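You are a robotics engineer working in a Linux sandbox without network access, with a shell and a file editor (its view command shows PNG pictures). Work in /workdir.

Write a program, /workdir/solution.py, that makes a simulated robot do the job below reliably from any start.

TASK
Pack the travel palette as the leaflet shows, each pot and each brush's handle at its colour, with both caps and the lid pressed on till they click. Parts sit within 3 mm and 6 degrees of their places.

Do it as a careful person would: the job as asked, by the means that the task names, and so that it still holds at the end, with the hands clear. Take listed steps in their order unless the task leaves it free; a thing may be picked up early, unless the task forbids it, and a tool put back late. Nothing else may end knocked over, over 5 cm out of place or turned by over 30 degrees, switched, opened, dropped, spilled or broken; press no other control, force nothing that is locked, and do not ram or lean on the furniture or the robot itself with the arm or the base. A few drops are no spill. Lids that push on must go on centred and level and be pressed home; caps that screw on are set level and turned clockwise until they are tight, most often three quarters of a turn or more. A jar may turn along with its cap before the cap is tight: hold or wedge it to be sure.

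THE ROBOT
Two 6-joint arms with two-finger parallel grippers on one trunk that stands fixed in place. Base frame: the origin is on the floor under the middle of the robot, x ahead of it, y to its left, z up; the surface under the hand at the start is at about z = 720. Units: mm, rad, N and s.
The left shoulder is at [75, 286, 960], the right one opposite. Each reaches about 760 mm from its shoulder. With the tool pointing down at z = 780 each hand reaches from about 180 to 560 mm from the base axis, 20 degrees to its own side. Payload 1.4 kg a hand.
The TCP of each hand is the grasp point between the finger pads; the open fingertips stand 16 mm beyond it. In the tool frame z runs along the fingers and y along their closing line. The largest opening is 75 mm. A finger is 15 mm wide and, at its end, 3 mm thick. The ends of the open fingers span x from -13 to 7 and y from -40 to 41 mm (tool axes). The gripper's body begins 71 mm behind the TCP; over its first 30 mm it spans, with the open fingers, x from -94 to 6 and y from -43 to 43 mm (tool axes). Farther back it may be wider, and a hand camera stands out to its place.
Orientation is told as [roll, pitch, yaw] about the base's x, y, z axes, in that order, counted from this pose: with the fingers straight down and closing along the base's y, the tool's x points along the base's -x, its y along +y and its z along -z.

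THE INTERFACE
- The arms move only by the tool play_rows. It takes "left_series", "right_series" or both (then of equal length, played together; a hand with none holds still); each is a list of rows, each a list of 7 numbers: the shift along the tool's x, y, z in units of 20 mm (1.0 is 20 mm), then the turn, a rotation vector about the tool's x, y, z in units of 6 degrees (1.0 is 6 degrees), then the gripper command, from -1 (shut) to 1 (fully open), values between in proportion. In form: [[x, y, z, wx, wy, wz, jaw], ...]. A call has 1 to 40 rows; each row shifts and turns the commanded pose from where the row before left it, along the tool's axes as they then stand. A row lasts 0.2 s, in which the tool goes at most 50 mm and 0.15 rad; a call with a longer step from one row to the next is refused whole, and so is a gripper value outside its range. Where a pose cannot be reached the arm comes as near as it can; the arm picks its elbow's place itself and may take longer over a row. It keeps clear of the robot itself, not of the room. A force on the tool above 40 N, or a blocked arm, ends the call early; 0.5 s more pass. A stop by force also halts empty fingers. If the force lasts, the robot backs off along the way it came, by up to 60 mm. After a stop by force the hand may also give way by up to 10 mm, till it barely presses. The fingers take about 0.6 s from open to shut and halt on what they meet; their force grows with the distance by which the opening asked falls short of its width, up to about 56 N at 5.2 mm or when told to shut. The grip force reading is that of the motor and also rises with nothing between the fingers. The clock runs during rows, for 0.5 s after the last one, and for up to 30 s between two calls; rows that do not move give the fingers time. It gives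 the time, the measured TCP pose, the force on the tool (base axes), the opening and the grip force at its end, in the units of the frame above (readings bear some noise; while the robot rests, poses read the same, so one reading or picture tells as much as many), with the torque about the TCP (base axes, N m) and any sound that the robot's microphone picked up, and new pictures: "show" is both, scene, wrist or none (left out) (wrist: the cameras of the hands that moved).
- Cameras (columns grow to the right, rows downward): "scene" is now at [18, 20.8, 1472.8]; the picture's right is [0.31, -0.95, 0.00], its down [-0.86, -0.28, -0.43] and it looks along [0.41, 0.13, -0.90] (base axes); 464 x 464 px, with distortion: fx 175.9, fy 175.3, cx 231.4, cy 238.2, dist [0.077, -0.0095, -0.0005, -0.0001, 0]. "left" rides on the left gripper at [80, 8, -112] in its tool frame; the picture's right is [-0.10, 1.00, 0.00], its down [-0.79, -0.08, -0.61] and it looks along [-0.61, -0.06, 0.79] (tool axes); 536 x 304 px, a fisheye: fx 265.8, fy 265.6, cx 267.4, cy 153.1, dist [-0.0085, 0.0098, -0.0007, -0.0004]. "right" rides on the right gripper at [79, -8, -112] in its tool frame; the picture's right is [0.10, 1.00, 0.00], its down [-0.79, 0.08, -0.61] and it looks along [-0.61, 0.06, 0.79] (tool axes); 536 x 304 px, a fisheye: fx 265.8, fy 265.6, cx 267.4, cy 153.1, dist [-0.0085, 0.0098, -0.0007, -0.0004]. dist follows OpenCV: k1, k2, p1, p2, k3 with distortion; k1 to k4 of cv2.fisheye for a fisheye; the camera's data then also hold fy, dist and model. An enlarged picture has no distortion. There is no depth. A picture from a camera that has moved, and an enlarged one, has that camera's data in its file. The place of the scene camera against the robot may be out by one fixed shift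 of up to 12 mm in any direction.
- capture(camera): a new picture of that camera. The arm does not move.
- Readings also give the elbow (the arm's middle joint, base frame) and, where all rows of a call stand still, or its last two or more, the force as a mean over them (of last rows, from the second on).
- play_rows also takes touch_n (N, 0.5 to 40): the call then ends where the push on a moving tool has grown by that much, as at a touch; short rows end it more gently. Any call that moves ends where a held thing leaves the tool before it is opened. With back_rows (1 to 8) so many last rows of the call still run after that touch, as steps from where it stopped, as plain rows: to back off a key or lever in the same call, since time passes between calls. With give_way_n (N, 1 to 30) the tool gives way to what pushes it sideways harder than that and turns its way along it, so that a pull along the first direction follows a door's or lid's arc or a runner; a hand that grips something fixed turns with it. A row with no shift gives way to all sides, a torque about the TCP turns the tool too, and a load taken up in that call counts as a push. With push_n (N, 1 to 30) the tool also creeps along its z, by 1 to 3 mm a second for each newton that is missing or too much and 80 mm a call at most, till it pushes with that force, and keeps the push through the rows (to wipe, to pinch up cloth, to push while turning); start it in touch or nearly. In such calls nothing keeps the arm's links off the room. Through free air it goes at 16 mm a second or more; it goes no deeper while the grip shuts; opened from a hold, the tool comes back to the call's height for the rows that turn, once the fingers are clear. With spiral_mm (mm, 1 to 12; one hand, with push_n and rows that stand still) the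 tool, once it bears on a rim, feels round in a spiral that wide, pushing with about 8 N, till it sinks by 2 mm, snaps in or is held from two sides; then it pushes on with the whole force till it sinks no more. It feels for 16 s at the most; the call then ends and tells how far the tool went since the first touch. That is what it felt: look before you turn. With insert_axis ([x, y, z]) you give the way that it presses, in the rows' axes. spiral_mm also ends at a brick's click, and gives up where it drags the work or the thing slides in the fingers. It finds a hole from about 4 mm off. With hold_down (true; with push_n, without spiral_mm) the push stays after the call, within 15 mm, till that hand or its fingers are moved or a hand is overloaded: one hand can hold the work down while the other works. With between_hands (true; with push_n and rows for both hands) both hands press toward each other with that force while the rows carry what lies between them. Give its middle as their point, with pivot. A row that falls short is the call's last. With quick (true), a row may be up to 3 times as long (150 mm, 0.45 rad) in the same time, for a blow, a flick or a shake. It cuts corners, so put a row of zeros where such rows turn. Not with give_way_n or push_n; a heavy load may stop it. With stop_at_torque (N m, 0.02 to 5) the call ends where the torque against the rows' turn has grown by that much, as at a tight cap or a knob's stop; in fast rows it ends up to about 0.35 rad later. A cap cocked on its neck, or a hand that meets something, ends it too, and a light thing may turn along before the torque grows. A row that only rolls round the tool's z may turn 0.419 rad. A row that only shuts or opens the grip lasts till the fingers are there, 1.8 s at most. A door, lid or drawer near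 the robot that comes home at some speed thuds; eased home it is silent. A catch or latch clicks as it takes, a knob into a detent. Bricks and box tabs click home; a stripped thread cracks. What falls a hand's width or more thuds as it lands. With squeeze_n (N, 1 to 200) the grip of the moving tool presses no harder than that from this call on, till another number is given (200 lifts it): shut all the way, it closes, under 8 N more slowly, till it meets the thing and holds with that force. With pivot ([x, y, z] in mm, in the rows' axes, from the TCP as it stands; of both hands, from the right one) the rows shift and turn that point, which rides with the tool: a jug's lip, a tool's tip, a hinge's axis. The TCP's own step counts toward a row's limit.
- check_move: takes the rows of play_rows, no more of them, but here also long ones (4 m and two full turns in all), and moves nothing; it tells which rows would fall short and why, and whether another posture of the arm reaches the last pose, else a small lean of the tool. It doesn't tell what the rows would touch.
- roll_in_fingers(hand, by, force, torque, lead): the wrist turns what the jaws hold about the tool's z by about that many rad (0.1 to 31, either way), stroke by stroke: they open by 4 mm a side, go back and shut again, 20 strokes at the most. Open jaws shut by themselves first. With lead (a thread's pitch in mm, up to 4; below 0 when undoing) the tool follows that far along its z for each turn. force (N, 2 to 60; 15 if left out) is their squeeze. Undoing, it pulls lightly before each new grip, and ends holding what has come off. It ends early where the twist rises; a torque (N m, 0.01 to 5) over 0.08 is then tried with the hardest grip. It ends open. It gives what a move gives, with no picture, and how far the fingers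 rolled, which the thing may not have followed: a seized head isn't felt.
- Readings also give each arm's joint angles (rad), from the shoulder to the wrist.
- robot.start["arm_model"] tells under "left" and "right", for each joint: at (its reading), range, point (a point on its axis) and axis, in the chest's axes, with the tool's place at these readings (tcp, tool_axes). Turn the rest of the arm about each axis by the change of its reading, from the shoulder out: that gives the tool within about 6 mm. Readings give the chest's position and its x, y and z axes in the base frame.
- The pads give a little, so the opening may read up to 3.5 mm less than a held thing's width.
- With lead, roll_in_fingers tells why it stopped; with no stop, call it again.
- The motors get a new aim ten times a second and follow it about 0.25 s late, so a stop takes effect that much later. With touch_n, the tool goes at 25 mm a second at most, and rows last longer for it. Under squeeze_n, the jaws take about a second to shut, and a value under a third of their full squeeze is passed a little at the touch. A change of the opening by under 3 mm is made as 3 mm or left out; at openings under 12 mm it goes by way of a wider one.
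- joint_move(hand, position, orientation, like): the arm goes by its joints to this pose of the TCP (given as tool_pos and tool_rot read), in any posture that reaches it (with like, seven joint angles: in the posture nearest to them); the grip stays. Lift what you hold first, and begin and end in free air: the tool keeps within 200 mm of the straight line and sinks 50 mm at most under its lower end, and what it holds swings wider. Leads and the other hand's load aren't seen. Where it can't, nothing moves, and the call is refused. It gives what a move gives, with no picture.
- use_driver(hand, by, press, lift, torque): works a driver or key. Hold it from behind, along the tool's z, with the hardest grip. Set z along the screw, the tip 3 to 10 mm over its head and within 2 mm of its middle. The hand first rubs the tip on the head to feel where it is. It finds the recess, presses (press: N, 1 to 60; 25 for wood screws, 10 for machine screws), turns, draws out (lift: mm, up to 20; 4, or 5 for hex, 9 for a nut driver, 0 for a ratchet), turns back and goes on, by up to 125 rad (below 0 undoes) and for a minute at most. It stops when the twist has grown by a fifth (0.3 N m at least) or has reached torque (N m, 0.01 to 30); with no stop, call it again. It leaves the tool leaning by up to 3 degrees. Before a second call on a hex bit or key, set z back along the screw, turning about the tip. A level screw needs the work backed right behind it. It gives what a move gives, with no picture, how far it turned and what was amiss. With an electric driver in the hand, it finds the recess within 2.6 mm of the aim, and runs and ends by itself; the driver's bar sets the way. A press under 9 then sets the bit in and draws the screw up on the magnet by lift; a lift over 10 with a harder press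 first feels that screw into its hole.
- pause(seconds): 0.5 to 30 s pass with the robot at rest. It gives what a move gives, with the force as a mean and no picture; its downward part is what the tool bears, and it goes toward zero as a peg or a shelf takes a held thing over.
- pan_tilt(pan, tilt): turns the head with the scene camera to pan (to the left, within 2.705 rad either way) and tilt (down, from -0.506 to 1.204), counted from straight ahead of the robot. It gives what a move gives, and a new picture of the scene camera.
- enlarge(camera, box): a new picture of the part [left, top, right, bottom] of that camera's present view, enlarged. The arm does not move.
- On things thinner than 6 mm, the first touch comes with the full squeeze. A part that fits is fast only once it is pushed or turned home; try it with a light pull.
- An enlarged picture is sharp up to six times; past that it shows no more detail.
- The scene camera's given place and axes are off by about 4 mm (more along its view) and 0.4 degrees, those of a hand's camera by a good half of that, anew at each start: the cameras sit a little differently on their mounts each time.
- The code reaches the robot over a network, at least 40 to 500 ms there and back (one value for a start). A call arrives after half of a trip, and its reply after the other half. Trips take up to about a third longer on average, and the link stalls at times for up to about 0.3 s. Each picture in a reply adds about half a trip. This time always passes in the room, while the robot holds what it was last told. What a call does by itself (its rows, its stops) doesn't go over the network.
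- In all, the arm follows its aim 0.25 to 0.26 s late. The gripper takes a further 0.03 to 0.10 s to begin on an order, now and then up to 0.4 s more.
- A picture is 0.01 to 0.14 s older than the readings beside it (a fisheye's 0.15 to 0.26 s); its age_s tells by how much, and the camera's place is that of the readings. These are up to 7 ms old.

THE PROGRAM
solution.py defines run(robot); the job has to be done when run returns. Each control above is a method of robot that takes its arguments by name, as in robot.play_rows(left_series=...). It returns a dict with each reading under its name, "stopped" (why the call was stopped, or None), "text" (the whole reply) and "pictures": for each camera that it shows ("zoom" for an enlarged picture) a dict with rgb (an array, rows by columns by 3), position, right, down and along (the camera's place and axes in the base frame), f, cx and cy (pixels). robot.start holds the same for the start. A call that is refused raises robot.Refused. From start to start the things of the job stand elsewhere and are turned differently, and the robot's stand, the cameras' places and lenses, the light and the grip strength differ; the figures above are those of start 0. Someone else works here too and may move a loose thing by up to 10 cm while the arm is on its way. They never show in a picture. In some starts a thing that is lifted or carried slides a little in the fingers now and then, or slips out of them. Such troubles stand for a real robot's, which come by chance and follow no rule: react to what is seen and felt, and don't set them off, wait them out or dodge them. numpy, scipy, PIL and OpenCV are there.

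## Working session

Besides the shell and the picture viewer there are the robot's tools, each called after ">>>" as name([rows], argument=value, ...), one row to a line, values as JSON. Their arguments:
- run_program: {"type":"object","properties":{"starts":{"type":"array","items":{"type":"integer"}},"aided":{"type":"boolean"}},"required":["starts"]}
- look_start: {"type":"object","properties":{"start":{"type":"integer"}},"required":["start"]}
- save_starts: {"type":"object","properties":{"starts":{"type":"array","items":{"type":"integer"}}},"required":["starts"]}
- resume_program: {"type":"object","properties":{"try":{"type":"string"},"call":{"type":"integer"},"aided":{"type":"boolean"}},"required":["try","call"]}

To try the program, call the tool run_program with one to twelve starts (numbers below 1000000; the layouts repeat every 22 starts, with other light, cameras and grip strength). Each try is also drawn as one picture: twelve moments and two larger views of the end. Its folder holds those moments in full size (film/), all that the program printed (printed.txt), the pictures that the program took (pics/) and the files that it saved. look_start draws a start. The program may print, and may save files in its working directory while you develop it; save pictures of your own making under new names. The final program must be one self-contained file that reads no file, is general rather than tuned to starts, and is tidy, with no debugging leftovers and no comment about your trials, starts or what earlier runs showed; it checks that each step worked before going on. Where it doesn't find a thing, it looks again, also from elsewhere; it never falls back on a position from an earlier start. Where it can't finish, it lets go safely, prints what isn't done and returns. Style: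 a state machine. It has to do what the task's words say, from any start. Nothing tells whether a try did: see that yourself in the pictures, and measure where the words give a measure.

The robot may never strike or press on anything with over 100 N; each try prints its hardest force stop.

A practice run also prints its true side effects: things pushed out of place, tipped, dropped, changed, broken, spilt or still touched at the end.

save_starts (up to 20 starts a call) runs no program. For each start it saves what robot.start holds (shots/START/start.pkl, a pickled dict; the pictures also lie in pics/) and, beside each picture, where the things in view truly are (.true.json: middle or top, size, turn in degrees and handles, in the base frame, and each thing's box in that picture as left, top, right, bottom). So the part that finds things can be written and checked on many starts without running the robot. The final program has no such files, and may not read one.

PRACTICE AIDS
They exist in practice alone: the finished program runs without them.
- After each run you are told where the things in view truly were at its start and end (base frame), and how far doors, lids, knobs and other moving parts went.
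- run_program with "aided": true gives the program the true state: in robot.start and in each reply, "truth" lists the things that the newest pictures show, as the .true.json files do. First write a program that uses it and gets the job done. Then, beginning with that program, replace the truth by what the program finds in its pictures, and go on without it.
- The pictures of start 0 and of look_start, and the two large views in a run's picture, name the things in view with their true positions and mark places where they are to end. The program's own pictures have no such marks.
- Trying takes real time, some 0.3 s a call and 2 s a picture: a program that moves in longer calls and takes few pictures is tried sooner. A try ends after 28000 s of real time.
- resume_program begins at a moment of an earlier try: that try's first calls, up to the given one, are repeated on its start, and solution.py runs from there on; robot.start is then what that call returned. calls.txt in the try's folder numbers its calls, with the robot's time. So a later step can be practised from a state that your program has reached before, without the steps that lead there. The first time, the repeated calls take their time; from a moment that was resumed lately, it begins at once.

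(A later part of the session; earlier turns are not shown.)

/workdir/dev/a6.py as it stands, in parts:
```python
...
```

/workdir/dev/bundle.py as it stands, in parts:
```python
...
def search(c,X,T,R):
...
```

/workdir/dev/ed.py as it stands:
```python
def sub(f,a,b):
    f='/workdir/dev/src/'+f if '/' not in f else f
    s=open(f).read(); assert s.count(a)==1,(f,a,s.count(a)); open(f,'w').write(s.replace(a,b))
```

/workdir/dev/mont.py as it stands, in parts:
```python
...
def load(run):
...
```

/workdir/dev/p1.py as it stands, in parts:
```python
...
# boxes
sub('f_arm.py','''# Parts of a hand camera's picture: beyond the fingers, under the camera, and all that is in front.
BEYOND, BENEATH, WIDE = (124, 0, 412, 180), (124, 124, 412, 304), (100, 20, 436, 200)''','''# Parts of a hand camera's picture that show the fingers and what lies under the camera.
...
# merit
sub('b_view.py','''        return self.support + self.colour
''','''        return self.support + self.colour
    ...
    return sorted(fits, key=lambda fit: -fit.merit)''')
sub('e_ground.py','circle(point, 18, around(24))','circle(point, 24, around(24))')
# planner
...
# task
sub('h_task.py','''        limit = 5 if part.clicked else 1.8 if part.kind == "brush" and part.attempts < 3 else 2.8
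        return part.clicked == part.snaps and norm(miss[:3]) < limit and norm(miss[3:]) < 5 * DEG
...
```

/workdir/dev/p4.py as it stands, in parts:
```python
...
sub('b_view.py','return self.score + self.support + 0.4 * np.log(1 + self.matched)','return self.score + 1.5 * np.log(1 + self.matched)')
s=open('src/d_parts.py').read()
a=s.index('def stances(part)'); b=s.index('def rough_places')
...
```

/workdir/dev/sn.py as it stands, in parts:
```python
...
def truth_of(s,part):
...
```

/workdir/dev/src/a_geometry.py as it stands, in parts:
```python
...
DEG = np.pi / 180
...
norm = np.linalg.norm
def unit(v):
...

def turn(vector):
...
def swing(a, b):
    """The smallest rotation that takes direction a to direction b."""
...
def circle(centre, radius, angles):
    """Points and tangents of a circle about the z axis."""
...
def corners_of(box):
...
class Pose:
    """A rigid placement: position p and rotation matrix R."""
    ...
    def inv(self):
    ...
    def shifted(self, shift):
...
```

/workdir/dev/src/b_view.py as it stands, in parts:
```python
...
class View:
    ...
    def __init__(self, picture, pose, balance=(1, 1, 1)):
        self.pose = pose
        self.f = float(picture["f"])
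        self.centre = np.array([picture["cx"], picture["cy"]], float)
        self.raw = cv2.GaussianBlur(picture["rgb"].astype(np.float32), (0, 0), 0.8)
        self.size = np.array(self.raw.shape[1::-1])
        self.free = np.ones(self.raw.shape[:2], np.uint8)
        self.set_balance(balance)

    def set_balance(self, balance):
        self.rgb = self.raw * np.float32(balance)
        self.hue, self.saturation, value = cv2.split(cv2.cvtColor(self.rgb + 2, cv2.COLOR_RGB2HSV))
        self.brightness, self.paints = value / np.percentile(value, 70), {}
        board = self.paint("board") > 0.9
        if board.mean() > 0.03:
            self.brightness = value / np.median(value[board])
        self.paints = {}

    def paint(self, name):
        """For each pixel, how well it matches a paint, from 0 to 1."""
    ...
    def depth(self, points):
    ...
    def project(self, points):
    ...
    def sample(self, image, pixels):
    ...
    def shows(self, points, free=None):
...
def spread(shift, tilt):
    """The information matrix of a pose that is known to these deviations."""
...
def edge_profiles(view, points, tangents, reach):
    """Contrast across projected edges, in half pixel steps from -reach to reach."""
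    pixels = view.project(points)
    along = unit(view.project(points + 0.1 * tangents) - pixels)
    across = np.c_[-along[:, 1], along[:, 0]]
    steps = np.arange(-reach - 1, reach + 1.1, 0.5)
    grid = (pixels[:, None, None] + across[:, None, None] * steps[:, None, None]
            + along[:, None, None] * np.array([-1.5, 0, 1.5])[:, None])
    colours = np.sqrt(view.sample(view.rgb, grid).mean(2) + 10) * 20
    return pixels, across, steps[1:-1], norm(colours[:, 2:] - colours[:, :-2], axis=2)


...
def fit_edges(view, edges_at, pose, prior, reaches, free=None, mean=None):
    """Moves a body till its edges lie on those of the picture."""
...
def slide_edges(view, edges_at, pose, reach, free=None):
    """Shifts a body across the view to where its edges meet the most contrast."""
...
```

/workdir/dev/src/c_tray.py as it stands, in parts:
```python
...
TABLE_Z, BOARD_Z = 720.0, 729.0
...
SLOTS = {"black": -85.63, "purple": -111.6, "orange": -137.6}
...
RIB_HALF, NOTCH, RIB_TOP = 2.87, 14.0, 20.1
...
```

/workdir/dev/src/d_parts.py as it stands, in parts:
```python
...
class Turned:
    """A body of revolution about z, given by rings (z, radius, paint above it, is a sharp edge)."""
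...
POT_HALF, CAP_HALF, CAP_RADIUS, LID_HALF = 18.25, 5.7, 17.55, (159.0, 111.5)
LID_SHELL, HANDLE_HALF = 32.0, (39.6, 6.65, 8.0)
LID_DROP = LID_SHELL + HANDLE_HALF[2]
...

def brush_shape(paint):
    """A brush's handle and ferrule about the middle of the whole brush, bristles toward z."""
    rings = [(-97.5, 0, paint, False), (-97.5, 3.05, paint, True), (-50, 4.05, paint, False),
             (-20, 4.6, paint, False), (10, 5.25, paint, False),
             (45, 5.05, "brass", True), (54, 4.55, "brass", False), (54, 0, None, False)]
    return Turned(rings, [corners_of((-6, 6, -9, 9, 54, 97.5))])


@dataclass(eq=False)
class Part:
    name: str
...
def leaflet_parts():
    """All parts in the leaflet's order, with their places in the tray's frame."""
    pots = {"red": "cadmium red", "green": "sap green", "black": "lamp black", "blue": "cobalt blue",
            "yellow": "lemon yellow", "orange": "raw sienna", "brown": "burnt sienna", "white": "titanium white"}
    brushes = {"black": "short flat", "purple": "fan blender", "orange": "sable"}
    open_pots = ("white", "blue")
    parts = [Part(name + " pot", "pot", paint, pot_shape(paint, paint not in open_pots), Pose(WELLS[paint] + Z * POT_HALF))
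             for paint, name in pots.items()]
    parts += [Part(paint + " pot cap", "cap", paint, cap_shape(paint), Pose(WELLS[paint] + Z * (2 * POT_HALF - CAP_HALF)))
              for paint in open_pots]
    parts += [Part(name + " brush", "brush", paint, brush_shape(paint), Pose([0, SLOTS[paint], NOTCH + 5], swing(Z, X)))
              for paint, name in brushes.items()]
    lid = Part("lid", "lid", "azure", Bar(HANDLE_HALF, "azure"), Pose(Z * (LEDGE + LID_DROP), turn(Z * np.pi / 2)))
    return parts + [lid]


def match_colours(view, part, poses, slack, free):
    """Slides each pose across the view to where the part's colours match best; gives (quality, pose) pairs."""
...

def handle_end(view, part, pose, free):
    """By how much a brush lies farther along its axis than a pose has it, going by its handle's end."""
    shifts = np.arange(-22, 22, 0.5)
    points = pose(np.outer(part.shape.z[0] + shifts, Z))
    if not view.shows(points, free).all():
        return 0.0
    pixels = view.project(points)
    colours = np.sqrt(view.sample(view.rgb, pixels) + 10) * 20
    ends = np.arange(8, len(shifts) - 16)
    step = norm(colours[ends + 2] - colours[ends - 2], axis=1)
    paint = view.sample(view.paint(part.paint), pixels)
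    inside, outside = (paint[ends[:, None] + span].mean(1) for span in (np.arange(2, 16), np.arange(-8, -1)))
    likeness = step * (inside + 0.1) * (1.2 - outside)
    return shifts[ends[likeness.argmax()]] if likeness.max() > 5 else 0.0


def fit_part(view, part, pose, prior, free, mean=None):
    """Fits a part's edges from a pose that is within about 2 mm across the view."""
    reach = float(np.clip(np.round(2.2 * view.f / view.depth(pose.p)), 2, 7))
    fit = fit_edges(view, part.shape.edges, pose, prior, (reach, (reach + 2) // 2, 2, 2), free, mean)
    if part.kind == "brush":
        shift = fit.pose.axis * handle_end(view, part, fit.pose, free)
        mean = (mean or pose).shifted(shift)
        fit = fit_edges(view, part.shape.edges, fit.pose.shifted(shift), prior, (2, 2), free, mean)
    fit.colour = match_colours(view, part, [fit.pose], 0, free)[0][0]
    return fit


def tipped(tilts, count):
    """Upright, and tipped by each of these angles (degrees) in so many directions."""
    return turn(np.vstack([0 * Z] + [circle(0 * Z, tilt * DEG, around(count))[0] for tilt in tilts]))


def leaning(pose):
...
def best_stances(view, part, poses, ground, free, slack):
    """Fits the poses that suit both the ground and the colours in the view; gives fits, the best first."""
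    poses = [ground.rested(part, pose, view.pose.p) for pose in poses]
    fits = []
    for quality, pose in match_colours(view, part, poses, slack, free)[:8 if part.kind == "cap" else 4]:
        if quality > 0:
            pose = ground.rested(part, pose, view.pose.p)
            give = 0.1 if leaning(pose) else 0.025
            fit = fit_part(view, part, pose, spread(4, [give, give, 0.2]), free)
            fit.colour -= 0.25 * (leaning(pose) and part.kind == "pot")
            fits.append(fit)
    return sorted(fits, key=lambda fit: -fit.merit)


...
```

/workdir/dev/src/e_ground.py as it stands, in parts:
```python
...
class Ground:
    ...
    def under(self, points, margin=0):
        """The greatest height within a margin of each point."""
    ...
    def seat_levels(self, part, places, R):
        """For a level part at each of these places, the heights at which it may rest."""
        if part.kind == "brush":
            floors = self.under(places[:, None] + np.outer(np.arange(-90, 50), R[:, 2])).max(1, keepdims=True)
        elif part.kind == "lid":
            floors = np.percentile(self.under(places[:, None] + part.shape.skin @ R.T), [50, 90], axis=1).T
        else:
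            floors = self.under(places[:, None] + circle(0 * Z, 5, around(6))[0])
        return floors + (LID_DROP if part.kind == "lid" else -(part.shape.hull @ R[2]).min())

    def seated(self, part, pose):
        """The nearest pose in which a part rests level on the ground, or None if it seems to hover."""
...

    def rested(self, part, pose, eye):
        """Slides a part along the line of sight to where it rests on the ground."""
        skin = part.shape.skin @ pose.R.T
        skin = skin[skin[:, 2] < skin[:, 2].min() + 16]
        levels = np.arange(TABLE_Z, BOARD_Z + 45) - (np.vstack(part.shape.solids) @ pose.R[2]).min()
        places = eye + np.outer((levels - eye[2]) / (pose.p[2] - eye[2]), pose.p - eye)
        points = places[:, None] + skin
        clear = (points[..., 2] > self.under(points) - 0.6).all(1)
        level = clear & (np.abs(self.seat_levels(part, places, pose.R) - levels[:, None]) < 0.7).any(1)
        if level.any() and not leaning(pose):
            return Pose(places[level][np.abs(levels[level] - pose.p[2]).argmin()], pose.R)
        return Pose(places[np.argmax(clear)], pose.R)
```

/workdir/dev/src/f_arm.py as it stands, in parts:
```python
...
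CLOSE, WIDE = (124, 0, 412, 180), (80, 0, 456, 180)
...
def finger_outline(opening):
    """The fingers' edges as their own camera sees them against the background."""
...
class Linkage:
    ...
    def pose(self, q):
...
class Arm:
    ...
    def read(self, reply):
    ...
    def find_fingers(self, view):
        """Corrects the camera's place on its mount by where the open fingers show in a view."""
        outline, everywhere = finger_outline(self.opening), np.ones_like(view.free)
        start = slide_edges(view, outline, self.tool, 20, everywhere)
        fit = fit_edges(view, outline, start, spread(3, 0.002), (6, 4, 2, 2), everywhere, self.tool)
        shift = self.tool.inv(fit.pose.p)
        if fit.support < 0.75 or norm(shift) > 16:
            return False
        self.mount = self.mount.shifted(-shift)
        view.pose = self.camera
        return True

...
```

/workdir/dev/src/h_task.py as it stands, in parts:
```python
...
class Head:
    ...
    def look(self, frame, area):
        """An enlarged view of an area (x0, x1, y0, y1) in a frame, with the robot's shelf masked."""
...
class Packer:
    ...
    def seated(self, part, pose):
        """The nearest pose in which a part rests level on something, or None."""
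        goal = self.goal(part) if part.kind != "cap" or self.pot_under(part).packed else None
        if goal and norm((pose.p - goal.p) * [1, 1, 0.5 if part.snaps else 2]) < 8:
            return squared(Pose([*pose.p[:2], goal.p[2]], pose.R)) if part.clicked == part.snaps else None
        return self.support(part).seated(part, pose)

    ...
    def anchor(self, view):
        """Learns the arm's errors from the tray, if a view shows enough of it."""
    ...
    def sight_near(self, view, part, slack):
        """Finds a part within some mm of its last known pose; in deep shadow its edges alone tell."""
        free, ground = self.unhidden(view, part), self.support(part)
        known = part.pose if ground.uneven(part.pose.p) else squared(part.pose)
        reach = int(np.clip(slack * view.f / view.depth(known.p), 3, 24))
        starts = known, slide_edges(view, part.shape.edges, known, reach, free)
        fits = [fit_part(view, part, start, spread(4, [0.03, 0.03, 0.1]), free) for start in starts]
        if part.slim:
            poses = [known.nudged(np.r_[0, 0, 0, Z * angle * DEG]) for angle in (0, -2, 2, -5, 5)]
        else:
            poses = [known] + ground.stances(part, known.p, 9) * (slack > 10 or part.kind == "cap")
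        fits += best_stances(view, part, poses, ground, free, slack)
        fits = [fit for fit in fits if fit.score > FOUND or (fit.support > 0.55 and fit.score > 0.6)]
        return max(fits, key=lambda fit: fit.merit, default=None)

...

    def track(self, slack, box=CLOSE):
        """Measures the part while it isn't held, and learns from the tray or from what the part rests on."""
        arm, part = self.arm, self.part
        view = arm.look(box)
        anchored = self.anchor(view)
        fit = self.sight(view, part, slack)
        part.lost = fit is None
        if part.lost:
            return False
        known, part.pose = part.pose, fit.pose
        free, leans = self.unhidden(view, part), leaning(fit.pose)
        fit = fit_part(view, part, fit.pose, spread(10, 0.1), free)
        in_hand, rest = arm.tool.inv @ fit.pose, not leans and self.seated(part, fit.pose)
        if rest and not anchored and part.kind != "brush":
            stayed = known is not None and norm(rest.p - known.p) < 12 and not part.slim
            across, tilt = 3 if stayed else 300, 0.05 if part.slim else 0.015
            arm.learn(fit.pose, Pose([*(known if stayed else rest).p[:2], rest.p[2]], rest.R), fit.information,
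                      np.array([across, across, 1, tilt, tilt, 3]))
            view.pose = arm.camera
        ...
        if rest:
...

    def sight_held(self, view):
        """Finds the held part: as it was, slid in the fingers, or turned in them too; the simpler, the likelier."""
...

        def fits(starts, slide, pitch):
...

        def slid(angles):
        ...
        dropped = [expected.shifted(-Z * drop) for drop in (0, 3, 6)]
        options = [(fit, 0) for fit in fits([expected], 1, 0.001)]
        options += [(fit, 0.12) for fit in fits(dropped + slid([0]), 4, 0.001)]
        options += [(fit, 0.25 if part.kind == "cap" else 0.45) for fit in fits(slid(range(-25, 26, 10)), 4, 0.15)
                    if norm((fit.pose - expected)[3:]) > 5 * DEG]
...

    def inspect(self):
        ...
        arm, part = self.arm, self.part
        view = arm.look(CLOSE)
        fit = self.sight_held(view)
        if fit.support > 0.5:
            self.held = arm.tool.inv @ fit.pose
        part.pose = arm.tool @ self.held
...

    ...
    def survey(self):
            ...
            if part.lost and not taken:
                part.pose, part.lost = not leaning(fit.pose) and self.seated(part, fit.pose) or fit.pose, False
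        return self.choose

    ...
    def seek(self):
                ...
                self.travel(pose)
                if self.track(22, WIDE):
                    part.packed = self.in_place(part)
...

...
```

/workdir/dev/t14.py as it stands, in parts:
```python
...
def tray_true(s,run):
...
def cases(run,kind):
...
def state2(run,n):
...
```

View /workdir/pics/m.png

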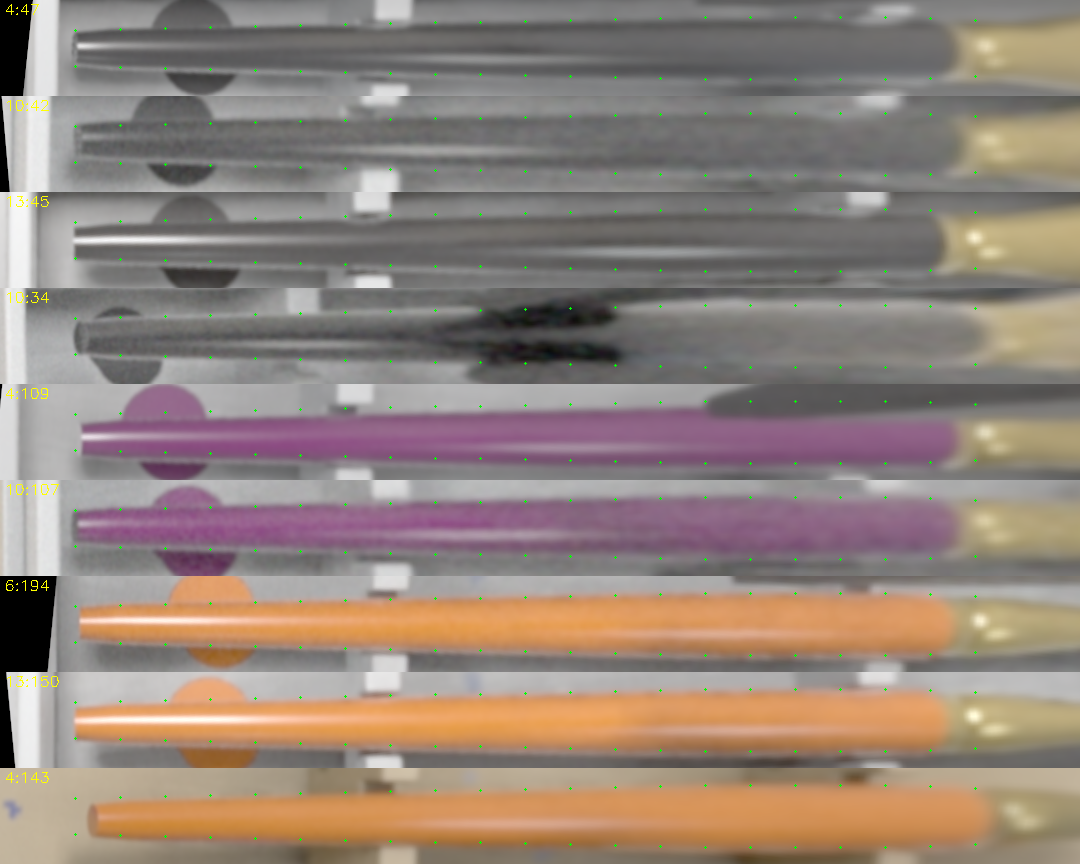

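```bash
cd /workdir/dev && export OMP_NUM_THREADS=1 && python - <<'E'
from ed import sub
import re
s=open('src/d_parts.py').read()
a=s.index('def brush_shape'); b=s.index('@dataclass(eq=False)')
s=s[:a]+'''def brush_shape(paint):
    """A brush's handle and ferrule about the middle of the whole brush, bristles toward z."""
    rings = [(-BRUSH_HALF, 0, paint, False), (-BRUSH_HALF, 2.7, paint, True), (-55, 3.75, paint, False),
             (-20, 4.42, paint, False), (12, 4.95, paint, False),
             (FERRULE, 4.8, "brass", True), (54, 4.4, "brass", False), (54, 0, None, False)]
    girth = 1.1 if paint == "orange" else 1.0
    return Turned([(z, girth * r, *rest) for z, r, *rest in rings], [corners_of((-5, 5, -9, 9, 54, BRUSH_HALF))])


'''+s[b:]
s=s.replace("LID_SHELL, HANDLE_HALF = 32.0, (39.6, 6.65, 8.0)","BRUSH_HALF, BRUSH_RADIUS, FERRULE = 97.5, 5.0, 45.0\nLID_SHELL, HANDLE_HALF = 32.0, (39.6, 6.65, 8.0)")
s=s.replace("Pose([0, SLOTS[paint], NOTCH + 5], swing(Z, X))","Pose([0, SLOTS[paint], NOTCH + BRUSH_RADIUS], swing(Z, X))")
a=s.index('def handle_end'); b=s.index('def fit_part')
s=s[:a]+'''def along_brush(view, pose, stations, radius):
    """The pixels of the side of a brush that faces the camera, and by how much their colours change at each station."""
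    eye = pose.inv(view.pose.p)
    arc = circle(0 * Z, radius, np.arctan2(eye[1], eye[0]) + np.linspace(-0.7, 0.7, 9))[0]
    before, pixels, after = (view.project(pose(np.outer(stations + by, Z)[:, None] + arc)) for by in (-0.8, 0, 0.8))
    change = view.sample(view.tones, after) - view.sample(view.tones, before)
    return pixels, np.sqrt(np.square(change).sum(2).mean(1)) * view.shows(pose(np.outer(stations, Z)), view.whole)


def brush_shift(view, part, pose):
    """By how much a brush lies farther along its axis than a pose has it: roughly by its ferrule, then by its end."""
    shifts, shift, reach = np.arange(-25, 25, 0.25), 0.0, 16
    pixels, change = along_brush(view, pose, FERRULE + shifts, BRUSH_RADIUS)
    brass = (view.sample(view.paint("brass"), pixels) - view.sample(view.paint(part.paint), pixels)).mean(1)
    onset = np.convolve(np.pad(brass, 20, "edge"), np.sign(np.arange(20, -21, -1)) / 20, "valid")
    if onset.max() > 0.5:
        shift, reach = shifts[np.argmax(onset * change)], 7
    shifts = shift + np.arange(reach + 12, -reach, -0.25)
    change = along_brush(view, pose, shifts - BRUSH_HALF, part.shape.r[1])[1]
    steps = np.flatnonzero((change > 1.5 + 2 * np.median(change[:48])) & (shifts < shift + reach))
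    DBG[:] = onset.max(), shift, np.median(change[:48]), change, shifts
    return shifts[steps[0] + change[steps[0]:][:6].argmax()] if len(steps) else shift


DBG = []
'''+s[b:]
s=s.replace("handle_end(view, part, fit.pose, free)","brush_shift(view, part, fit.pose)")
open('src/d_parts.py','w').write(s)
sub('b_view.py','''        self.free = np.ones(self.raw.shape[:2], np.uint8)
''','''        self.whole, self.free = np.ones((2, *self.raw.shape[:2]), np.uint8)
''')
sub('b_view.py','''        self.rgb = self.raw * np.float32(balance)
        self.hue, self.saturation, value = cv2.split(cv2.cvtColor(self.rgb + 2, cv2.COLOR_RGB2HSV))
''','''        rgb = self.raw * np.float32(balance)
        self.tones = np.sqrt(rgb + 10) * 20
        self.hue, self.saturation, value = cv2.split(cv2.cvtColor(rgb + 2, cv2.COLOR_RGB2HSV))
''')
sub('b_view.py','''    colours = np.sqrt(view.sample(view.rgb, grid).mean(2) + 10) * 20
''','''    colours = view.sample(view.tones, grid).mean(2)
''')
sub('f_arm.py','''        outline, everywhere = finger_outline(self.opening), np.ones_like(view.free)
        start = slide_edges(view, outline, self.tool, 20, everywhere)
        fit = fit_edges(view, outline, start, spread(3, 0.002), (6, 4, 2, 2), everywhere, self.tool)
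''','''        outline = finger_outline(self.opening)
        start = slide_edges(view, outline, self.tool, 20, view.whole)
        fit = fit_edges(view, outline, start, spread(3, 0.002), (6, 4, 2, 2), view.whole, self.tool)
''')
E
grep -n "\.rgb" src/*.py
cat > e34.py <<'E'
from t14 import *
R=[]
for r in sys.argv[1:]:
    run='018_start'+r; out=[]
    for kind in ('track','inspect'):
      for n in cases(run,kind):
        P,arm,v,s=state2(run,n)
        if not P.anchor(v): continue
        t=truth_of(s,P.part); pose=P.tray@tray_true(s,run).inv@Pose(t['centre'],turn(Z*(t['yaw']+90)*DEG)@swing(Z,X))
        f=fit_edges(v,P.part.shape.edges,pose,spread([.01,3,.01],[1e-4,1e-4,.05]),(6,4,2,2),v.free)
        sh=brush_shift(v,P.part,f.pose); on,fs,no,ch,ss=DBG; pk=ch[abs(ss-sh).argmin()]; R.append((sh,fs,f.support,on,pk/(no+.01),kind=='track'))
        if abs(sh)>1.4 or abs(fs)>4 or on<.6 or f.support<.7: out.append('%d%s%s e%.1f f%.1f on%.1f s%.2f %.0f/%.1f'%(n,P.part.paint[0],kind[0],sh,fs,on,f.support,pk,no))
    print(r,' | '.join(out))
R=np.array(R)
for k in (0,1): print(np.percentile(R[R[:,5]==k],[5,50,95],axis=0).T[:5].ravel())
E
python e34.py 4 6 7 > o1.txt 2>&1 & python e34.py 10 13 20 > o2.txt 2>&1; wait; cat o1.txt o2.txt
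```

```text
4 47bt e4.0 f-1.8 on0.9 s0.81 15/3.6 | 109pt e4.5 f-1.0 on1.1 s0.92 15/3.9 | 114pt e4.8 f-0.8 on1.1 s0.81 12/2.9 | 170ot e3.0 f1.2 on1.5 s0.82 6/1.9 | 32bi e4.5 f0.0 on0.8 s0.49 8/2.7 | 37bi e4.8 f-0.5 on0.8 s0.75 8/2.6 | 59bi e1.2 f-4.5 on1.4 s0.53 122/6.3 | 64bi e0.2 f-5.0 on1.2 s0.81 99/6.5 | 90pi e4.5 f-0.5 on1.1 s0.51 10/2.7 | 95pi e3.5 f-2.0 on1.0 s0.72 10/2.7 | 97pi e5.0 f-0.5 on1.0 s0.61 9/2.6 | 121pi e1.0 f-4.5 on0.9 s0.54 94/4.2 | 126pi e0.8 f-4.8 on0.8 s0.53 76/3.8 | 130pi e0.8 f-4.8 on0.8 s0.51 79/4.4 | 156oi e2.0 f-0.8 on0.9 s0.80 45/2.6 | 159oi e1.2 f-2.5 on0.8 s0.61 69/3.0
6 48bt e5.0 f-1.5 on1.4 s0.87 12/4.4 | 51bt e5.5 f-1.2 on1.6 s0.84 16/5.7 | 71bt e3.8 f-1.8 on1.3 s0.92 13/5.1 | 98pt e5.2 f-1.5 on1.5 s0.90 14/5.0 | 103pt e5.0 f-1.5 on1.5 s0.88 14/4.7 | 126pt e4.0 f-1.5 on1.6 s0.88 17/5.3 | 161ot e3.2 f1.5 on1.6 s0.87 14/3.7 | 163ot e4.8 f-1.0 on1.7 s0.94 12/4.8 | 166ot e2.2 f2.0 on1.7 s0.87 22/5.1 | 194ot e6.0 f2.2 on1.8 s0.84 12/4.1 | 30bi e0.2 f-1.2 on1.2 s0.61 124/7.6 | 35bi e5.2 f-1.0 on1.2 s0.81 17/7.2 | 57bi e5.0 f-0.8 on1.5 s0.56 17/5.4 | 60bi e4.5 f-0.8 on1.5 s0.67 17/5.7 | 81pi e0.2 f-1.2 on1.1 s0.58 72/5.6 | 86pi e0.0 f-2.2 on1.0 s0.64 73/5.5 | 88pi e5.5 f-1.0 on1.0 s0.58 12/5.2 | 110pi e4.5 f-1.8 on1.2 s0.23 13/4.8 | 113pi e4.8 f-1.2 on1.1 s0.45 16/4.8 | 146oi e0.5 f1.5 on1.1 s0.68 59/3.6 | 172oi e4.2 f0.0 on1.6 s0.87 12/4.4 | 177oi e6.0 f0.2 on1.6 s0.78 11/4.4
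7 52bt e5.5 f-1.2 on1.5 s0.86 12/3.7 | 85pt e4.5 f-1.8 on1.6 s0.90 11/3.4 | 87pt e5.0 f-1.8 on1.5 s0.88 10/2.7 | 29bi e5.0 f-1.2 on1.5 s0.75 13/3.3 | 34bi e5.0 f-1.8 on1.5 s0.88 11/3.8 | 38bi e5.2 f-1.2 on1.5 s0.88 11/3.5 | 40bi e5.8 f-1.0 on1.5 s0.88 12/3.4 | 43bi e5.0 f-1.2 on1.5 s0.88 13/3.5 | 63pi e5.0 f-1.0 on1.0 s0.50 11/3.8 | 66pi e4.8 f-1.8 on1.0 s0.73 12/3.3 | 106oi e0.8 f-0.2 on1.0 s0.70 93/4.9
[-0.02  3.5   5.53 -4.75 -1.    0.58  0.48  0.72  0.88  0.81  1.14  1.6   2.54  3.86 21.07]
[ 0.25  4.    5.5  -1.95 -1.25  1.95  0.82  0.88  0.92  1.09  1.52  1.74  2.59  3.81 18.91]
10 58bt e0.2 f0.0 on0.8 s0.61 40/5.6 | 86pt e4.0 f-1.2 on1.3 s0.71 17/5.6 | 89pt e1.2 f-0.5 on1.2 s0.65 37/5.4 | 174ot e3.8 f0.8 on1.7 s0.80 14/4.8 | 34bi e1.2 f0.0 on0.8 s0.68 37/5.6 | 66bi e0.2 f1.2 on0.8 s0.69 48/6.0 | 95pi e0.8 f0.2 on0.8 s0.51 52/4.7 | 121pi e0.0 f-5.0 on0.6 s0.34 37/5.7 | 124pi e8.8 f8.8 on0.7 s0.79 4/5.1 | 128pi e9.0 f9.0 on0.7 s0.69 4/5.4 | 151oi e3.8 f0.2 on1.4 s0.74 15/4.5 | 154oi e3.5 f0.2 on1.4 s0.56 11/4.6 | 157oi e1.8 f-1.0 on1.3 s0.80 13/5.2 | 159oi e2.2 f0.0 on1.4 s0.63 14/5.1 | 163oi e2.5 f-1.0 on1.3 s0.73 15/5.0
13 84bt e10.2 f0.0 on0.1 s0.94 11/4.0 | 86pt e5.0 f-1.8 on1.6 s0.75 11/4.2 | 118pt e5.2 f-1.5 on1.5 s0.85 11/3.5 | 150ot e5.2 f1.8 on1.8 s0.91 10/3.0 | 152ot e5.5 f1.8 on1.8 s0.90 11/3.3 | 155ot e4.8 f2.0 on1.8 s0.84 12/3.1 | 57bi e4.8 f0.2 on1.6 s0.85 12/4.2 | 61bi e-0.2 f-6.0 on1.7 s0.61 102/9.1 | 63bi e0.0 f-6.0 on1.7 s0.70 100/9.0 | 67bi e-1.2 f-7.0 on1.7 s0.63 125/7.4 | 70bi e-0.5 f-6.5 on1.7 s0.57 105/8.7 | 95pi e4.5 f-1.0 on1.2 s0.46 12/2.5 | 100pi e5.5 f-1.0 on1.3 s0.48 11/2.8 | 104pi e5.2 f-1.0 on1.2 s0.39 12/2.8 | 108pi e5.0 f-1.2 on1.2 s0.43 11/2.6 | 131oi e5.0 f-1.2 on1.6 s0.90 9/2.1 | 134oi e5.5 f-1.0 on1.6 s0.75 9/2.1
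20 48bt e4.0 f-2.0 on1.6 s0.89 10/3.3 | 77pt e4.8 f-2.0 on1.6 s0.92 10/3.2 | 105ot e4.5 f1.5 on1.8 s0.91 11/3.2 | 107ot e5.2 f1.5 on1.8 s0.89 11/3.1 | 110ot e5.0 f-1.8 on1.8 s0.87 10/3.0 | 141ot e5.5 f2.0 on1.8 s0.82 9/3.3 | 30bi e4.8 f-2.0 on1.7 s0.57 13/3.2 | 35bi e5.2 f-0.2 on1.6 s0.78 15/3.1 | 39bi e5.2 f-1.0 on1.6 s0.78 14/2.8 | 60pi e6.2 f-0.5 on1.2 s0.58 12/2.7 | 65pi e4.0 f-1.8 on1.2 s0.59 13/2.7 | 89oi e7.2 f3.8 on1.4 s0.85 10/2.1 | 92oi e5.0 f-1.5 on1.3 s0.78 11/2.6 | 96oi e5.8 f-0.8 on1.4 s0.67 10/2.6 | 117oi e5.0 f-1.5 on1.7 s0.86 11/2.1 | 122oi e4.8 f-1.2 on1.6 s0.88 13/3.2 | 126oi e4.8 f-1.8 on1.6 s0.80 14/3.1 | 130oi e4.0 f-1.8 on1.6 s0.82 12/2.8
[-0.25  3.88  7.2  -6.   -1.    3.64  0.43  0.73  0.87  0.72  1.38  1.72  2.49  4.67 16.62]
[-0.25  3.75  5.5  -2.17 -1.    1.92  0.67  0.84  0.92  0.77  1.58  1.79  2.71  4.03 25.71]
```

```bash
cd /workdir/dev && export OMP_NUM_THREADS=1 && python - <<'E'
from ed import sub
sub('d_parts.py','''    shifts = shift + np.arange(reach + 12, -reach, -0.25)
    change = along_brush(view, pose, shifts - BRUSH_HALF, part.shape.r[1])[1]
    steps = np.flatnonzero((change > 1.5 + 2 * np.median(change[:48])) & (shifts < shift + reach))
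    DBG[:] = onset.max(), shift, np.median(change[:48]), change, shifts
    return shifts[steps[0] + change[steps[0]:][:6].argmax()] if len(steps) else shift
''','''    shifts = shift + np.arange(reach, -reach, -0.25)
    change = along_brush(view, pose, shifts - BRUSH_HALF, part.shape.r[1])[1]
    steps = np.flatnonzero(change > 12 + 0.2 * change.max())
    DBG[:] = onset.max(), shift, change.max(), change, shifts
    return shifts[steps[0] + change[steps[0]:][:8].argmax()] if len(steps) else shift
''')
sub('d_parts.py','shifts[np.argmax(onset * change)], 7','shifts[np.argmax(onset * change)], 11')
E
sed -i 's/if abs(sh)>1.4 or abs(fs)>4 or on<.6 or f.support<.7/if abs(sh)>1.4 or pk<25 or f.support<.45/' e34.py
python e34.py 4 6 7 > o1.txt 2>&1 & python e34.py 10 13 20 > o2.txt 2>&1; wait; cat o1.txt o2.txt
```

```text
4 37bi e-1.5 f-0.5 on0.8 s0.75 122/122.0 | 156oi e2.0 f-0.8 on0.9 s0.80 45/65.0
6 71bt e-7.0 f-1.8 on1.3 s0.92 387/386.6 | 60bi e-1.8 f-0.8 on1.5 s0.67 291/291.0 | 110pi e1.2 f-1.8 on1.2 s0.23 267/266.9 | 143oi e-1.5 f0.5 on1.1 s0.72 76/102.5
7 85pt e-6.8 f-1.8 on1.6 s0.90 97/405.4 | 66pi e-4.2 f-1.8 on1.0 s0.73 345/344.9
[-1.52  0.    1.25 -4.75 -1.    0.58  0.48  0.72  0.88  0.81  1.14  1.6   0.25  0.8   1.  ]
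[-5.6   0.5   1.   -1.95 -1.25  1.95  0.82  0.88  0.92  1.09  1.52  1.74  0.24  0.72  1.  ]
10 109pt e-1.5 f-2.0 on1.3 s0.86 80/106.1 | 112pt e-1.5 f-1.0 on0.8 s0.82 114/174.3 | 99pi e-1.5 f-1.2 on0.8 s0.73 107/107.2 | 121pi e2.8 f-5.0 on0.6 s0.34 36/98.9 | 124pi e-2.0 f8.8 on0.7 s0.79 31/30.8 | 128pi e9.0 f9.0 on0.7 s0.69 4/9.6
13 95pi e-3.2 f-1.0 on1.2 s0.46 430/430.1 | 100pi e-2.8 f-1.0 on1.3 s0.48 334/334.2 | 104pi e-3.0 f-1.0 on1.2 s0.39 344/343.8 | 108pi e-3.2 f-1.2 on1.2 s0.43 349/348.7
20 48bt e-9.2 f-2.0 on1.6 s0.89 406/406.2 | 77pt e-8.8 f-2.0 on1.6 s0.92 382/381.6 | 105ot e-6.8 f1.5 on1.8 s0.91 342/342.3 | 110ot e-9.8 f-1.8 on1.8 s0.87 377/377.5 | 39bi e-2.2 f-1.0 on1.6 s0.78 285/285.4 | 65pi e-2.2 f-1.8 on1.2 s0.59 285/285.0 | 89oi e2.0 f3.8 on1.4 s0.85 93/339.4 | 117oi e1.5 f-1.5 on1.7 s0.86 328/328.0 | 122oi e2.0 f-1.2 on1.6 s0.88 308/307.5 | 126oi e1.5 f-1.8 on1.6 s0.80 313/313.3
[-2.99  0.    2.   -6.   -1.    3.64  0.43  0.73  0.87  0.72  1.38  1.72  0.29  0.73  1.  ]
[-9.1  -0.25  0.25 -2.17 -1.    1.92  0.67  0.84  0.92  0.77  1.58  1.79  0.28  0.77  1.  ]
```

```bash
cd /workdir/dev && export OMP_NUM_THREADS=1 && python - <<'E'
from ed import sub
s=open('src/d_parts.py').read()
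a=s.index('def along_brush'); b=s.index('def tipped')
s=s[:a]+'''def handle_end(view, part, pose):
    """By how much a brush lies farther along its axis than a pose has it: its end is the first edge across its handle."""
    eye, shifts = pose.inv(view.pose.p), np.arange(16, -16, -0.25)
    arc = circle(-Z * BRUSH_HALF, part.shape.r[1], np.arctan2(eye[1], eye[0]) + np.linspace(-0.7, 0.7, 9))[0]
    sides = pose((shifts + [[-0.8], [0.8]])[..., None, None] * Z + arc)
    before, after = view.sample(view.tones, view.project(sides))
    shown = view.shows(sides.reshape(-1, 3)).reshape(sides.shape[:3]).all((0, 2))
    change = np.sqrt(np.square(after - before).sum(2).mean(1)) * shown
    steps = np.flatnonzero(change > 12 + 0.2 * change.max())
    return shifts[steps[0] + change[steps[0]:][:8].argmax()] if len(steps) else 0.0


def fit_part(view, part, pose, prior, free, mean=None):
    """Fits a part's edges from a pose that is within about 2 mm across the view."""
    reach = float(np.clip(np.round(2.2 * view.f / view.depth(pose.p)), 2, 7))
    if part.kind == "brush":
        along = np.r_[pose.axis, 0, 0, 0]
        prior = prior + 1e3 * np.outer(along, along)
    fit = fit_edges(view, part.shape.edges, pose, prior, (reach, (reach + 2) // 2, 2, 2), free, mean)
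    if part.kind == "brush":
        shift = fit.pose.axis * handle_end(view, part, fit.pose)
        mean = (mean or pose).shifted(shift)
        fit = fit_edges(view, part.shape.edges, fit.pose.shifted(shift), prior, (2, 2), free, mean)
    fit.colour = match_colours(view, part, [fit.pose], 0, free)[0][0]
    return fit


def fit_resting(view, part, pose, ground, free):
    """Fits a part that isn't held. A brush is too thin to show how far off it is, so the ground tells that."""
    if part.kind != "brush":
        give = 0.1 if leaning(pose) else 0.03
        return fit_part(view, part, pose, spread(4, [give, give, 0.15]), free)
    for _ in range(2):
        fit = fit_part(view, part, ground.rested(part, pose, view.pose.p), spread([4, 4, 0.01], [1e-4, 1e-4, 0.1]), free)
        pose = fit.pose
    return fit


'''+s[b:]
open('src/d_parts.py','w').write(s)
sub('d_parts.py','''            pose = ground.rested(part, pose, view.pose.p)
            give = 0.1 if leaning(pose) else 0.025
            fit = fit_part(view, part, pose, spread(4, [give, give, 0.2]), free)
''','''            fit = fit_resting(view, part, ground.rested(part, pose, view.pose.p), ground, free)
''')
sub('h_task.py','''        fits = [fit_part(view, part, start, spread(4, [0.03, 0.03, 0.1]), free) for start in starts]
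''','''        fits = [fit_resting(view, part, start, ground, free) for start in starts]
''')
sub('e_ground.py','''        if part.kind == "brush":
            floors = self.under(places[:, None] + np.outer(np.arange(-90, 50), R[:, 2])).max(1, keepdims=True)
        elif part.kind == "lid":
''','''        if part.kind == "lid":
''')
sub('e_ground.py','''    def rested(self, part, pose, eye):
        """Slides a part along the line of sight to where it rests on the ground."""
''','''    def laid(self, pose):
        """How a brush comes to lie over a line: on the two highest supports, one on each side of its middle."""
        along, reach = unit(pose.axis * [1, 1, 0]), np.arange(1, BRUSH_HALF - 3)
        middles = pose.p + np.outer([-3, 0, 3], np.cross(Z, along))[:, None]
        ahead, behind = (self.under(middles + side * np.outer(reach, along)).min(0) for side in (1, -1))
        slopes = (ahead - behind[:, None]) / (reach + reach[:, None])
        heights = ahead - slopes * reach + BRUSH_RADIUS
        axis = unit(along + Z * slopes.flat[heights.argmax()])
        return Pose([*pose.p[:2], heights.max()], swing(pose.axis, axis) @ pose.R)

    def rested(self, part, pose, eye):
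        """Slides a part along the line of sight to where it rests on the ground."""
        if part.kind == "brush":
            levels = np.arange(TABLE_Z, BOARD_Z + 50, 2)
            places = eye + np.outer((levels - eye[2]) / (pose.p[2] - eye[2]), pose.p - eye)
            poses = [self.laid(Pose(place, pose.R)) for place in places]
            heights = np.array([laid.p[2] for laid in poses])
            laid = poses[np.argmin(np.abs(heights - levels) + 0.1 * np.abs(heights - pose.p[2]))]
            return Pose(eye + (pose.p - eye) * (laid.p[2] - eye[2]) / (pose.p[2] - eye[2]), laid.R)
''')
sub('h_task.py','''    def track(self, slack, box=CLOSE):
        """Measures the part while it isn't held, and learns from the tray or from what the part rests on."""
        arm, part = self.arm, self.part
        view = arm.look(box)
''','''    def track(self, slack, wide=False):
        """Measures the part while it isn't held, and learns from the tray or from what the part rests on."""
        arm, part = self.arm, self.part
        view = arm.look(WIDE if wide or part.kind == "brush" else CLOSE)
''')
sub('h_task.py','self.track(22, WIDE)','self.track(22, wide=True)')
sub('h_task.py','''        known, part.pose = part.pose, fit.pose
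''','''        known, part.pose = part.pose, fit.pose
        if part.kind == "brush":
            return True
''')
sub('h_task.py','''        if rest and not anchored and part.kind != "brush":''','''        if rest and not anchored:''')
sub('h_task.py','''        """The nearest pose in which a part rests level on something, or None."""
''','''        """The nearest pose in which a part rests level on something, or None."""
        if leaning(pose) or part.kind == "brush":
            return None
''')
sub('h_task.py','''not leaning(fit.pose) and self.seated(part, fit.pose) or fit.pose, False''','''self.seated(part, fit.pose) or fit.pose, False''')
sub('h_task.py','''        options = [(fit, 0) for fit in fits([expected], 1, 0.001)]
        options += [(fit, 0.12) for fit in fits(dropped + slid([0]), 4, 0.001)]
''','''        if part.kind == "brush":
            return fits([expected], 0.05, 0.001)[0]
        options = [(fit, 0) for fit in fits([expected], 1, 0.001)]
        options += [(fit, 0.12) for fit in fits(dropped + slid([0]), 4, 0.001)]
''')
sub('h_task.py','''        view = arm.look(CLOSE)
        fit = self.sight_held(view)
        if fit.support > 0.5:
''','''        view = arm.look(WIDE if part.kind == "brush" else CLOSE)
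        fit = self.sight_held(view)
        if fit.support > 0.5 or part.kind == "brush":
''')
E
R="018_start4 018_start6 018_start7 018_start10 018_start13 018_start20"; python t14.py track $R > o1.txt 2>&1 & python t14.py inspect $R > o2.txt 2>&1; wait; cat o1.txt o2.txt
```

```text
018_start4 15 [ 0.75 -0.75  0.  ] 20bA:1,-4,0 23bG:1,-5,0 146oG:2,-2,0
018_start6 18 [ 0.48 -0.16  0.  ] 20bA:1,-2,0
018_start7 10 [ 0.2  -0.25  0.  ] 
018_start10 15 [-0.94  0.26 -0.  ] 20bA:-3,-1,0 23bG:-3,0,-0
018_start13 15 [-0.08 -0.31  0.  ] 20bA:-3,-0,0 23bG:-3,1,0
018_start20 12 [ 0.17 -0.43  0.  ] 20bA:-1,-3,0 23bG:-1,-3,0
018_start4 13 [ 0.44 -0.15 -1.18] 32bC:1,-0,-4 59bC:1,-1,-6 62bI:1,-1,-5 64bI:0,-1,-4 121pC:1,-0,-6 156oC:3,-0,-3
018_start6 17 [ 0.13 -0.04 -0.25] 30bC:1,-0,-3 110pC:3,0,0 113pI:4,0,1 177oI:1,-1,3
018_start7 9 [ 0.11 -0.41 -1.78] 38bI:0,-0,-4 40bI:0,-1,-4 43bI:-0,-1,-4
018_start10 15 [-0.06 -0.24 -0.9 ] 29bC:-1,-1,3 34bI:-0,-0,-4 70bI:0,0,-4 73bI:3,-0,-6 121pC:5,-1,-6 124pI:-2,0,-4 128pI:-2,-0,-4
018_start13 15 [-0.23 -0.03  1.28] 57bC:-1,-0,4 61bI:0,-0,4 63bI:1,0,4
018_start20 12 [ 0.33 -0.57 -0.75] 39bI:0,-1,-3 89oC:2,-1,1 117oC:3,0,0 122oI:4,-1,0 126oI:3,-0,0
```

```bash
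cd /workdir/dev && cat > a7.py <<'E'
"""Statistics from debug.txt files."""
import re,glob,sys,numpy as np
def vec(s): return np.array([float(x) for x in s.split()])
for f in sorted(glob.glob('/workdir/runs/%s*/debug.txt'%sys.argv[1])):
    last=None; out=[]; name=''; again=[]; mv=0; ev=[]
    for l in open(f):
        if 'PLAN' in l: name=''.join(w[:2] for w in l.split('PLAN ')[1].split(' left')[0].split(' right')[0].split()); mv+=1
        m=re.search(r'#(\d+) (grasp open \S+|inspect \d held) \[(.*?)\]',l)
        if m:
            v=vec(m[3])
            if 'insp' in m[2] and last is not None and (np.linalg.norm((v-last)[:3])>3 or np.linalg.norm((v-last)[3:])>3) and not (name.endswith('br') and '017' in f): out.append('%s#%s:%.0f,%.0f,%.0fd'%(name,m[1],*(v-last)[[0,2,4]]))
            last=v
        if 'AGAIN' in l: again.append(name+l.split()[0])
        if 'NOT' in l and not (name.endswith('br') and '017' in f) or 'SEEK' in l and not name.endswith('br') or 'REPLAN' in l: ev.append(name+l.split()[0]+l.split()[1][0])
    print(f.split('/')[-2][4:],'mv',mv,'SLID',' '.join(out),'AGAIN',' '.join(again),'EV',' '.join(ev))
E
python a7.py 017; grep -B3 -A4 "Trouble" ../runs/017_start20/debug.txt | cut -c1-130;  grep -m1 -B3 -A4 "Trouble" ../runs/017_start10/debug.txt | cut -c1-130
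```

```text
start1 mv 22 SLID rasipo#265:3,2,0d AGAIN sagrpo#74 EV blpoca#470S
start10 mv 27 SLID  AGAIN carepo#41 EV 
#280 430s PLAN burnt sienna pot left -167/0>24/0 final
  #282 track A0 s0.88 c0.69 [-1.4  6.   3.5] z747.9 tilt1
  #285 track A0 NONE
Trouble in grasp: the burnt sienna pot isn't between the fingers
#296 SURVEY tray [365.2 280.4 729. ] lost [] packed 6
#296 458s PLAN burnt sienna pot left -167/0>24/0 final
  #299 track A0 s0.69 c0.67 [ 0.5 -0.6  0. ] z747.3 tilt0
  #302 track A0 s0.94 c-0.33 [ 0.1 -0.2  0. ] z747.3 tilt0
  #143 track A1 s0.40 c0.77 [128.  -10.7  21.1] z768.4 tilt89
#143 235s PLAN lamp black pot right 53/21>150/20 [373.    1.9 746.3]
  #145 track A1 NONE
Trouble in approach: the lamp black pot isn't where it was
#154 SURVEY tray [512.   81.9 729. ] lost [] packed 2
#154 261s PLAN lamp black pot left 0/24>0/24 final
  #156 track A1 s0.84 c0.59 [-0.4  0.  -0. ] z747.2 tilt0
  #159 track A1 s0.89 c0.61 [-0.1  0.1  0. ] z747.2 tilt0Traceback (most recent call last):
  File "/workdir/dev/a7.py", line 7, in <module>
    if 'PLAN' in l: name=''.join(w[:2] for w in l.split('PLAN ')[1].split(' left')[0].split(' right')[0].split()); mv+=1
                                                ~~~~~~~~~~~~~~~~^^^
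IndexError: list index out of range
```

```bash
cd /workdir/dev && sed -i "s/if 'PLAN' in l: name/if ' PLAN ' in l: name/" a7.py && python a7.py 017; grep -m1 -B7 "Trouble" ../runs/017_start10/debug.txt | head -5| cut -c1-130; grep -B3 -A4 "#470 SEEK" ../runs/017_start1/debug.txt | cut -c1-130; grep -h TRAY ../runs/017_start{2,19,10}/debug.txt; python a6.py 017_start10 141 143 left "lamp black pot" | cut -c1-220
```

```text
start1 mv 22 SLID rasipo#265:3,2,0d AGAIN sagrpo#74 EV blpoca#470S
start10 mv 27 SLID  AGAIN carepo#41 EV 
start13 mv 24 SLID  AGAIN sagrpo#85 busipo#339 blpoca#484 EV shflbr#584g
start14 mv 29 SLID rasipo#319:-2,6,0d whpoca#458:-1,4,0d blpoca#520:-2,2,-9d AGAIN leyepo#275 blpoca#559 EV lablpo#211V
start19 mv 12 SLID lablpo#206:2,-2,0d AGAIN  EV leyepo#295S leyepo#297S leyepo#299S leyepo#301S
start2 mv 27 SLID coblpo#204:-0,-3,0d AGAIN coblpo#224 coblpo#238 EV whpoca#457g
start20 mv 24 SLID li#590:0,6,0d AGAIN  EV whpoca#385S
start4 mv 25 SLID tiwhpo#462:2,-3,0d AGAIN lablpo#189 EV 
start6 mv 26 SLID  AGAIN  EV 
start7 mv 32 SLID  AGAIN  EV lablpo#138V
  #126 lower from [0. 0.] to [ 0.4  0.   0.  -0.   0. ] gap 0.5 F 0.0
  #127 grasp open 34.3 [ 1.4 -0.  -0.8  0.1  0.5  0.2]
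  #129 inspect 1 held [ 0.3  0.2 -0.9 -0.   0.5  0.3] to go [ -3.   -1.  -46.4  -0.1   0.1  -0.1] misfit 3.2
  #137 lower from [-0.3  0.6] to [-7.1 -6.3 -1.2  1.5  0. ] gap 7.2 F 3.7
  #143 track A1 s0.40 c0.77 [128.  -10.7  21.1] z768.4 tilt89
  #464 track A0 NONE
  #467 track A1 NONE
  #470 track A0 s0.96 c0.10 [211.6 -86.3  24. ] z749.2 tilt90
#470 SEEK short flat brush choose
#470 778s PLAN short flat brush right 0/0>0/0 final
  #472 track A0 s0.93 c0.49 [ 0.2 -0.6  0. ] z749.2 tilt90
  #475 track A0 s0.95 c0.48 [ 0.3 -0.1  0. ] z749.2 tilt90
  #479 lower from [0. 0.] to [ 0.3 -0.5  0.  -0.1 -0.1] gap -0.5 F 0.0
  #6 TRAY [416.3 136.5 729. ]
  #6 TRAY [463.  226.6 729. ]
  #6 TRAY [512.   81.9 729. ]
141 play_rows other
142 play_rows other
143 enlarge [(' black pot', array([384.,   7., 747.]))]
```

```bash
cd /workdir/dev && python - <<'E'
import pickle,numpy as np
np.set_printoptions(precision=0,suppress=True,linewidth=200)
for r in ('016_start5','017_start2','017_start19'):
    st,L=pickle.load(open(f'/workdir/runs/{r}/log.pkl','rb')); T={}
    for i,l in enumerate(L):
        if isinstance(l[2],str): continue
        if l[2].get('stopped'):
            h='left' if 'left_series' in l[1] else 'right'; rows=np.array(l[1][h+'_series'])
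            print(r,i+1,l[2]['stopped'][:20],len(rows),np.array(L[i-1][2][h+'_tool_pos']),np.array(l[2][h+'_tool_pos']),l[2].get('heard'),l[2][h+'_opening'],np.linalg.norm(rows[:12,:3],axis=1)*20)
            N={}
            for m in L[i:i+9]:
                if not isinstance(m[2],str): N.update({t['name']:t for t in m[2].get('truth') or []})
            print('   ',[(k,T[k]['centre'],t['centre'],t['tilt']) for k,t in N.items() if k in T and np.linalg.norm(np.subtract(t['centre'],T[k]['centre']))>3])
        T.update({t['name']:t for t in l[2].get('truth') or []})
E
```

```text
016_start5 111 stopped in row 9 (ri 26 [ 271. -136.  754.] [ 271. -136.  839.] None 10.2 [12.  9.  0. 17. 17. 17. 17.  0. 15. 14. 14. 13.]
    [('lamp black pot', [274.0, -137.0, 746.0], [280.0, -181.0, 746.0], 89)]
016_start5 127 stopped in row 8 (ri 26 [ 278. -187.  752.] [ 281. -185.  818.] None 0.0 [12.  9.  0. 16. 16. 16.  0.  7.  6.  7.  7.  7.]
    [('lamp black pot', [279.0, -180.0, 746.0], [277.0, -168.0, 747.0], 0), ('folded blue t-shirt', [451.0, -559.0, 729.0], [434.0, -564.0, 749.0], 0)]
017_start2 334 stopped in row 8 (ri 24 [ 415. -213.  761.] [ 421. -204.  830.] None 11.1 [15. 11.  0. 14. 15. 15.  0. 30. 31. 31. 32. 32.]
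    [('burnt sienna pot', [415.0, -215.0, 747.0], [446.0, -247.0, 746.0], 89)]
017_start19 286 stopped in row 8 (le 25 [325.   1. 760.] [338.  23. 809.] None 0.0 [15. 10.  0. 14. 14.  0. 13. 13. 13. 13. 13. 13.]
    [('lemon yellow pot', [325.0, -2.0, 747.0], [364.0, 5.0, 746.0], 89)]
```

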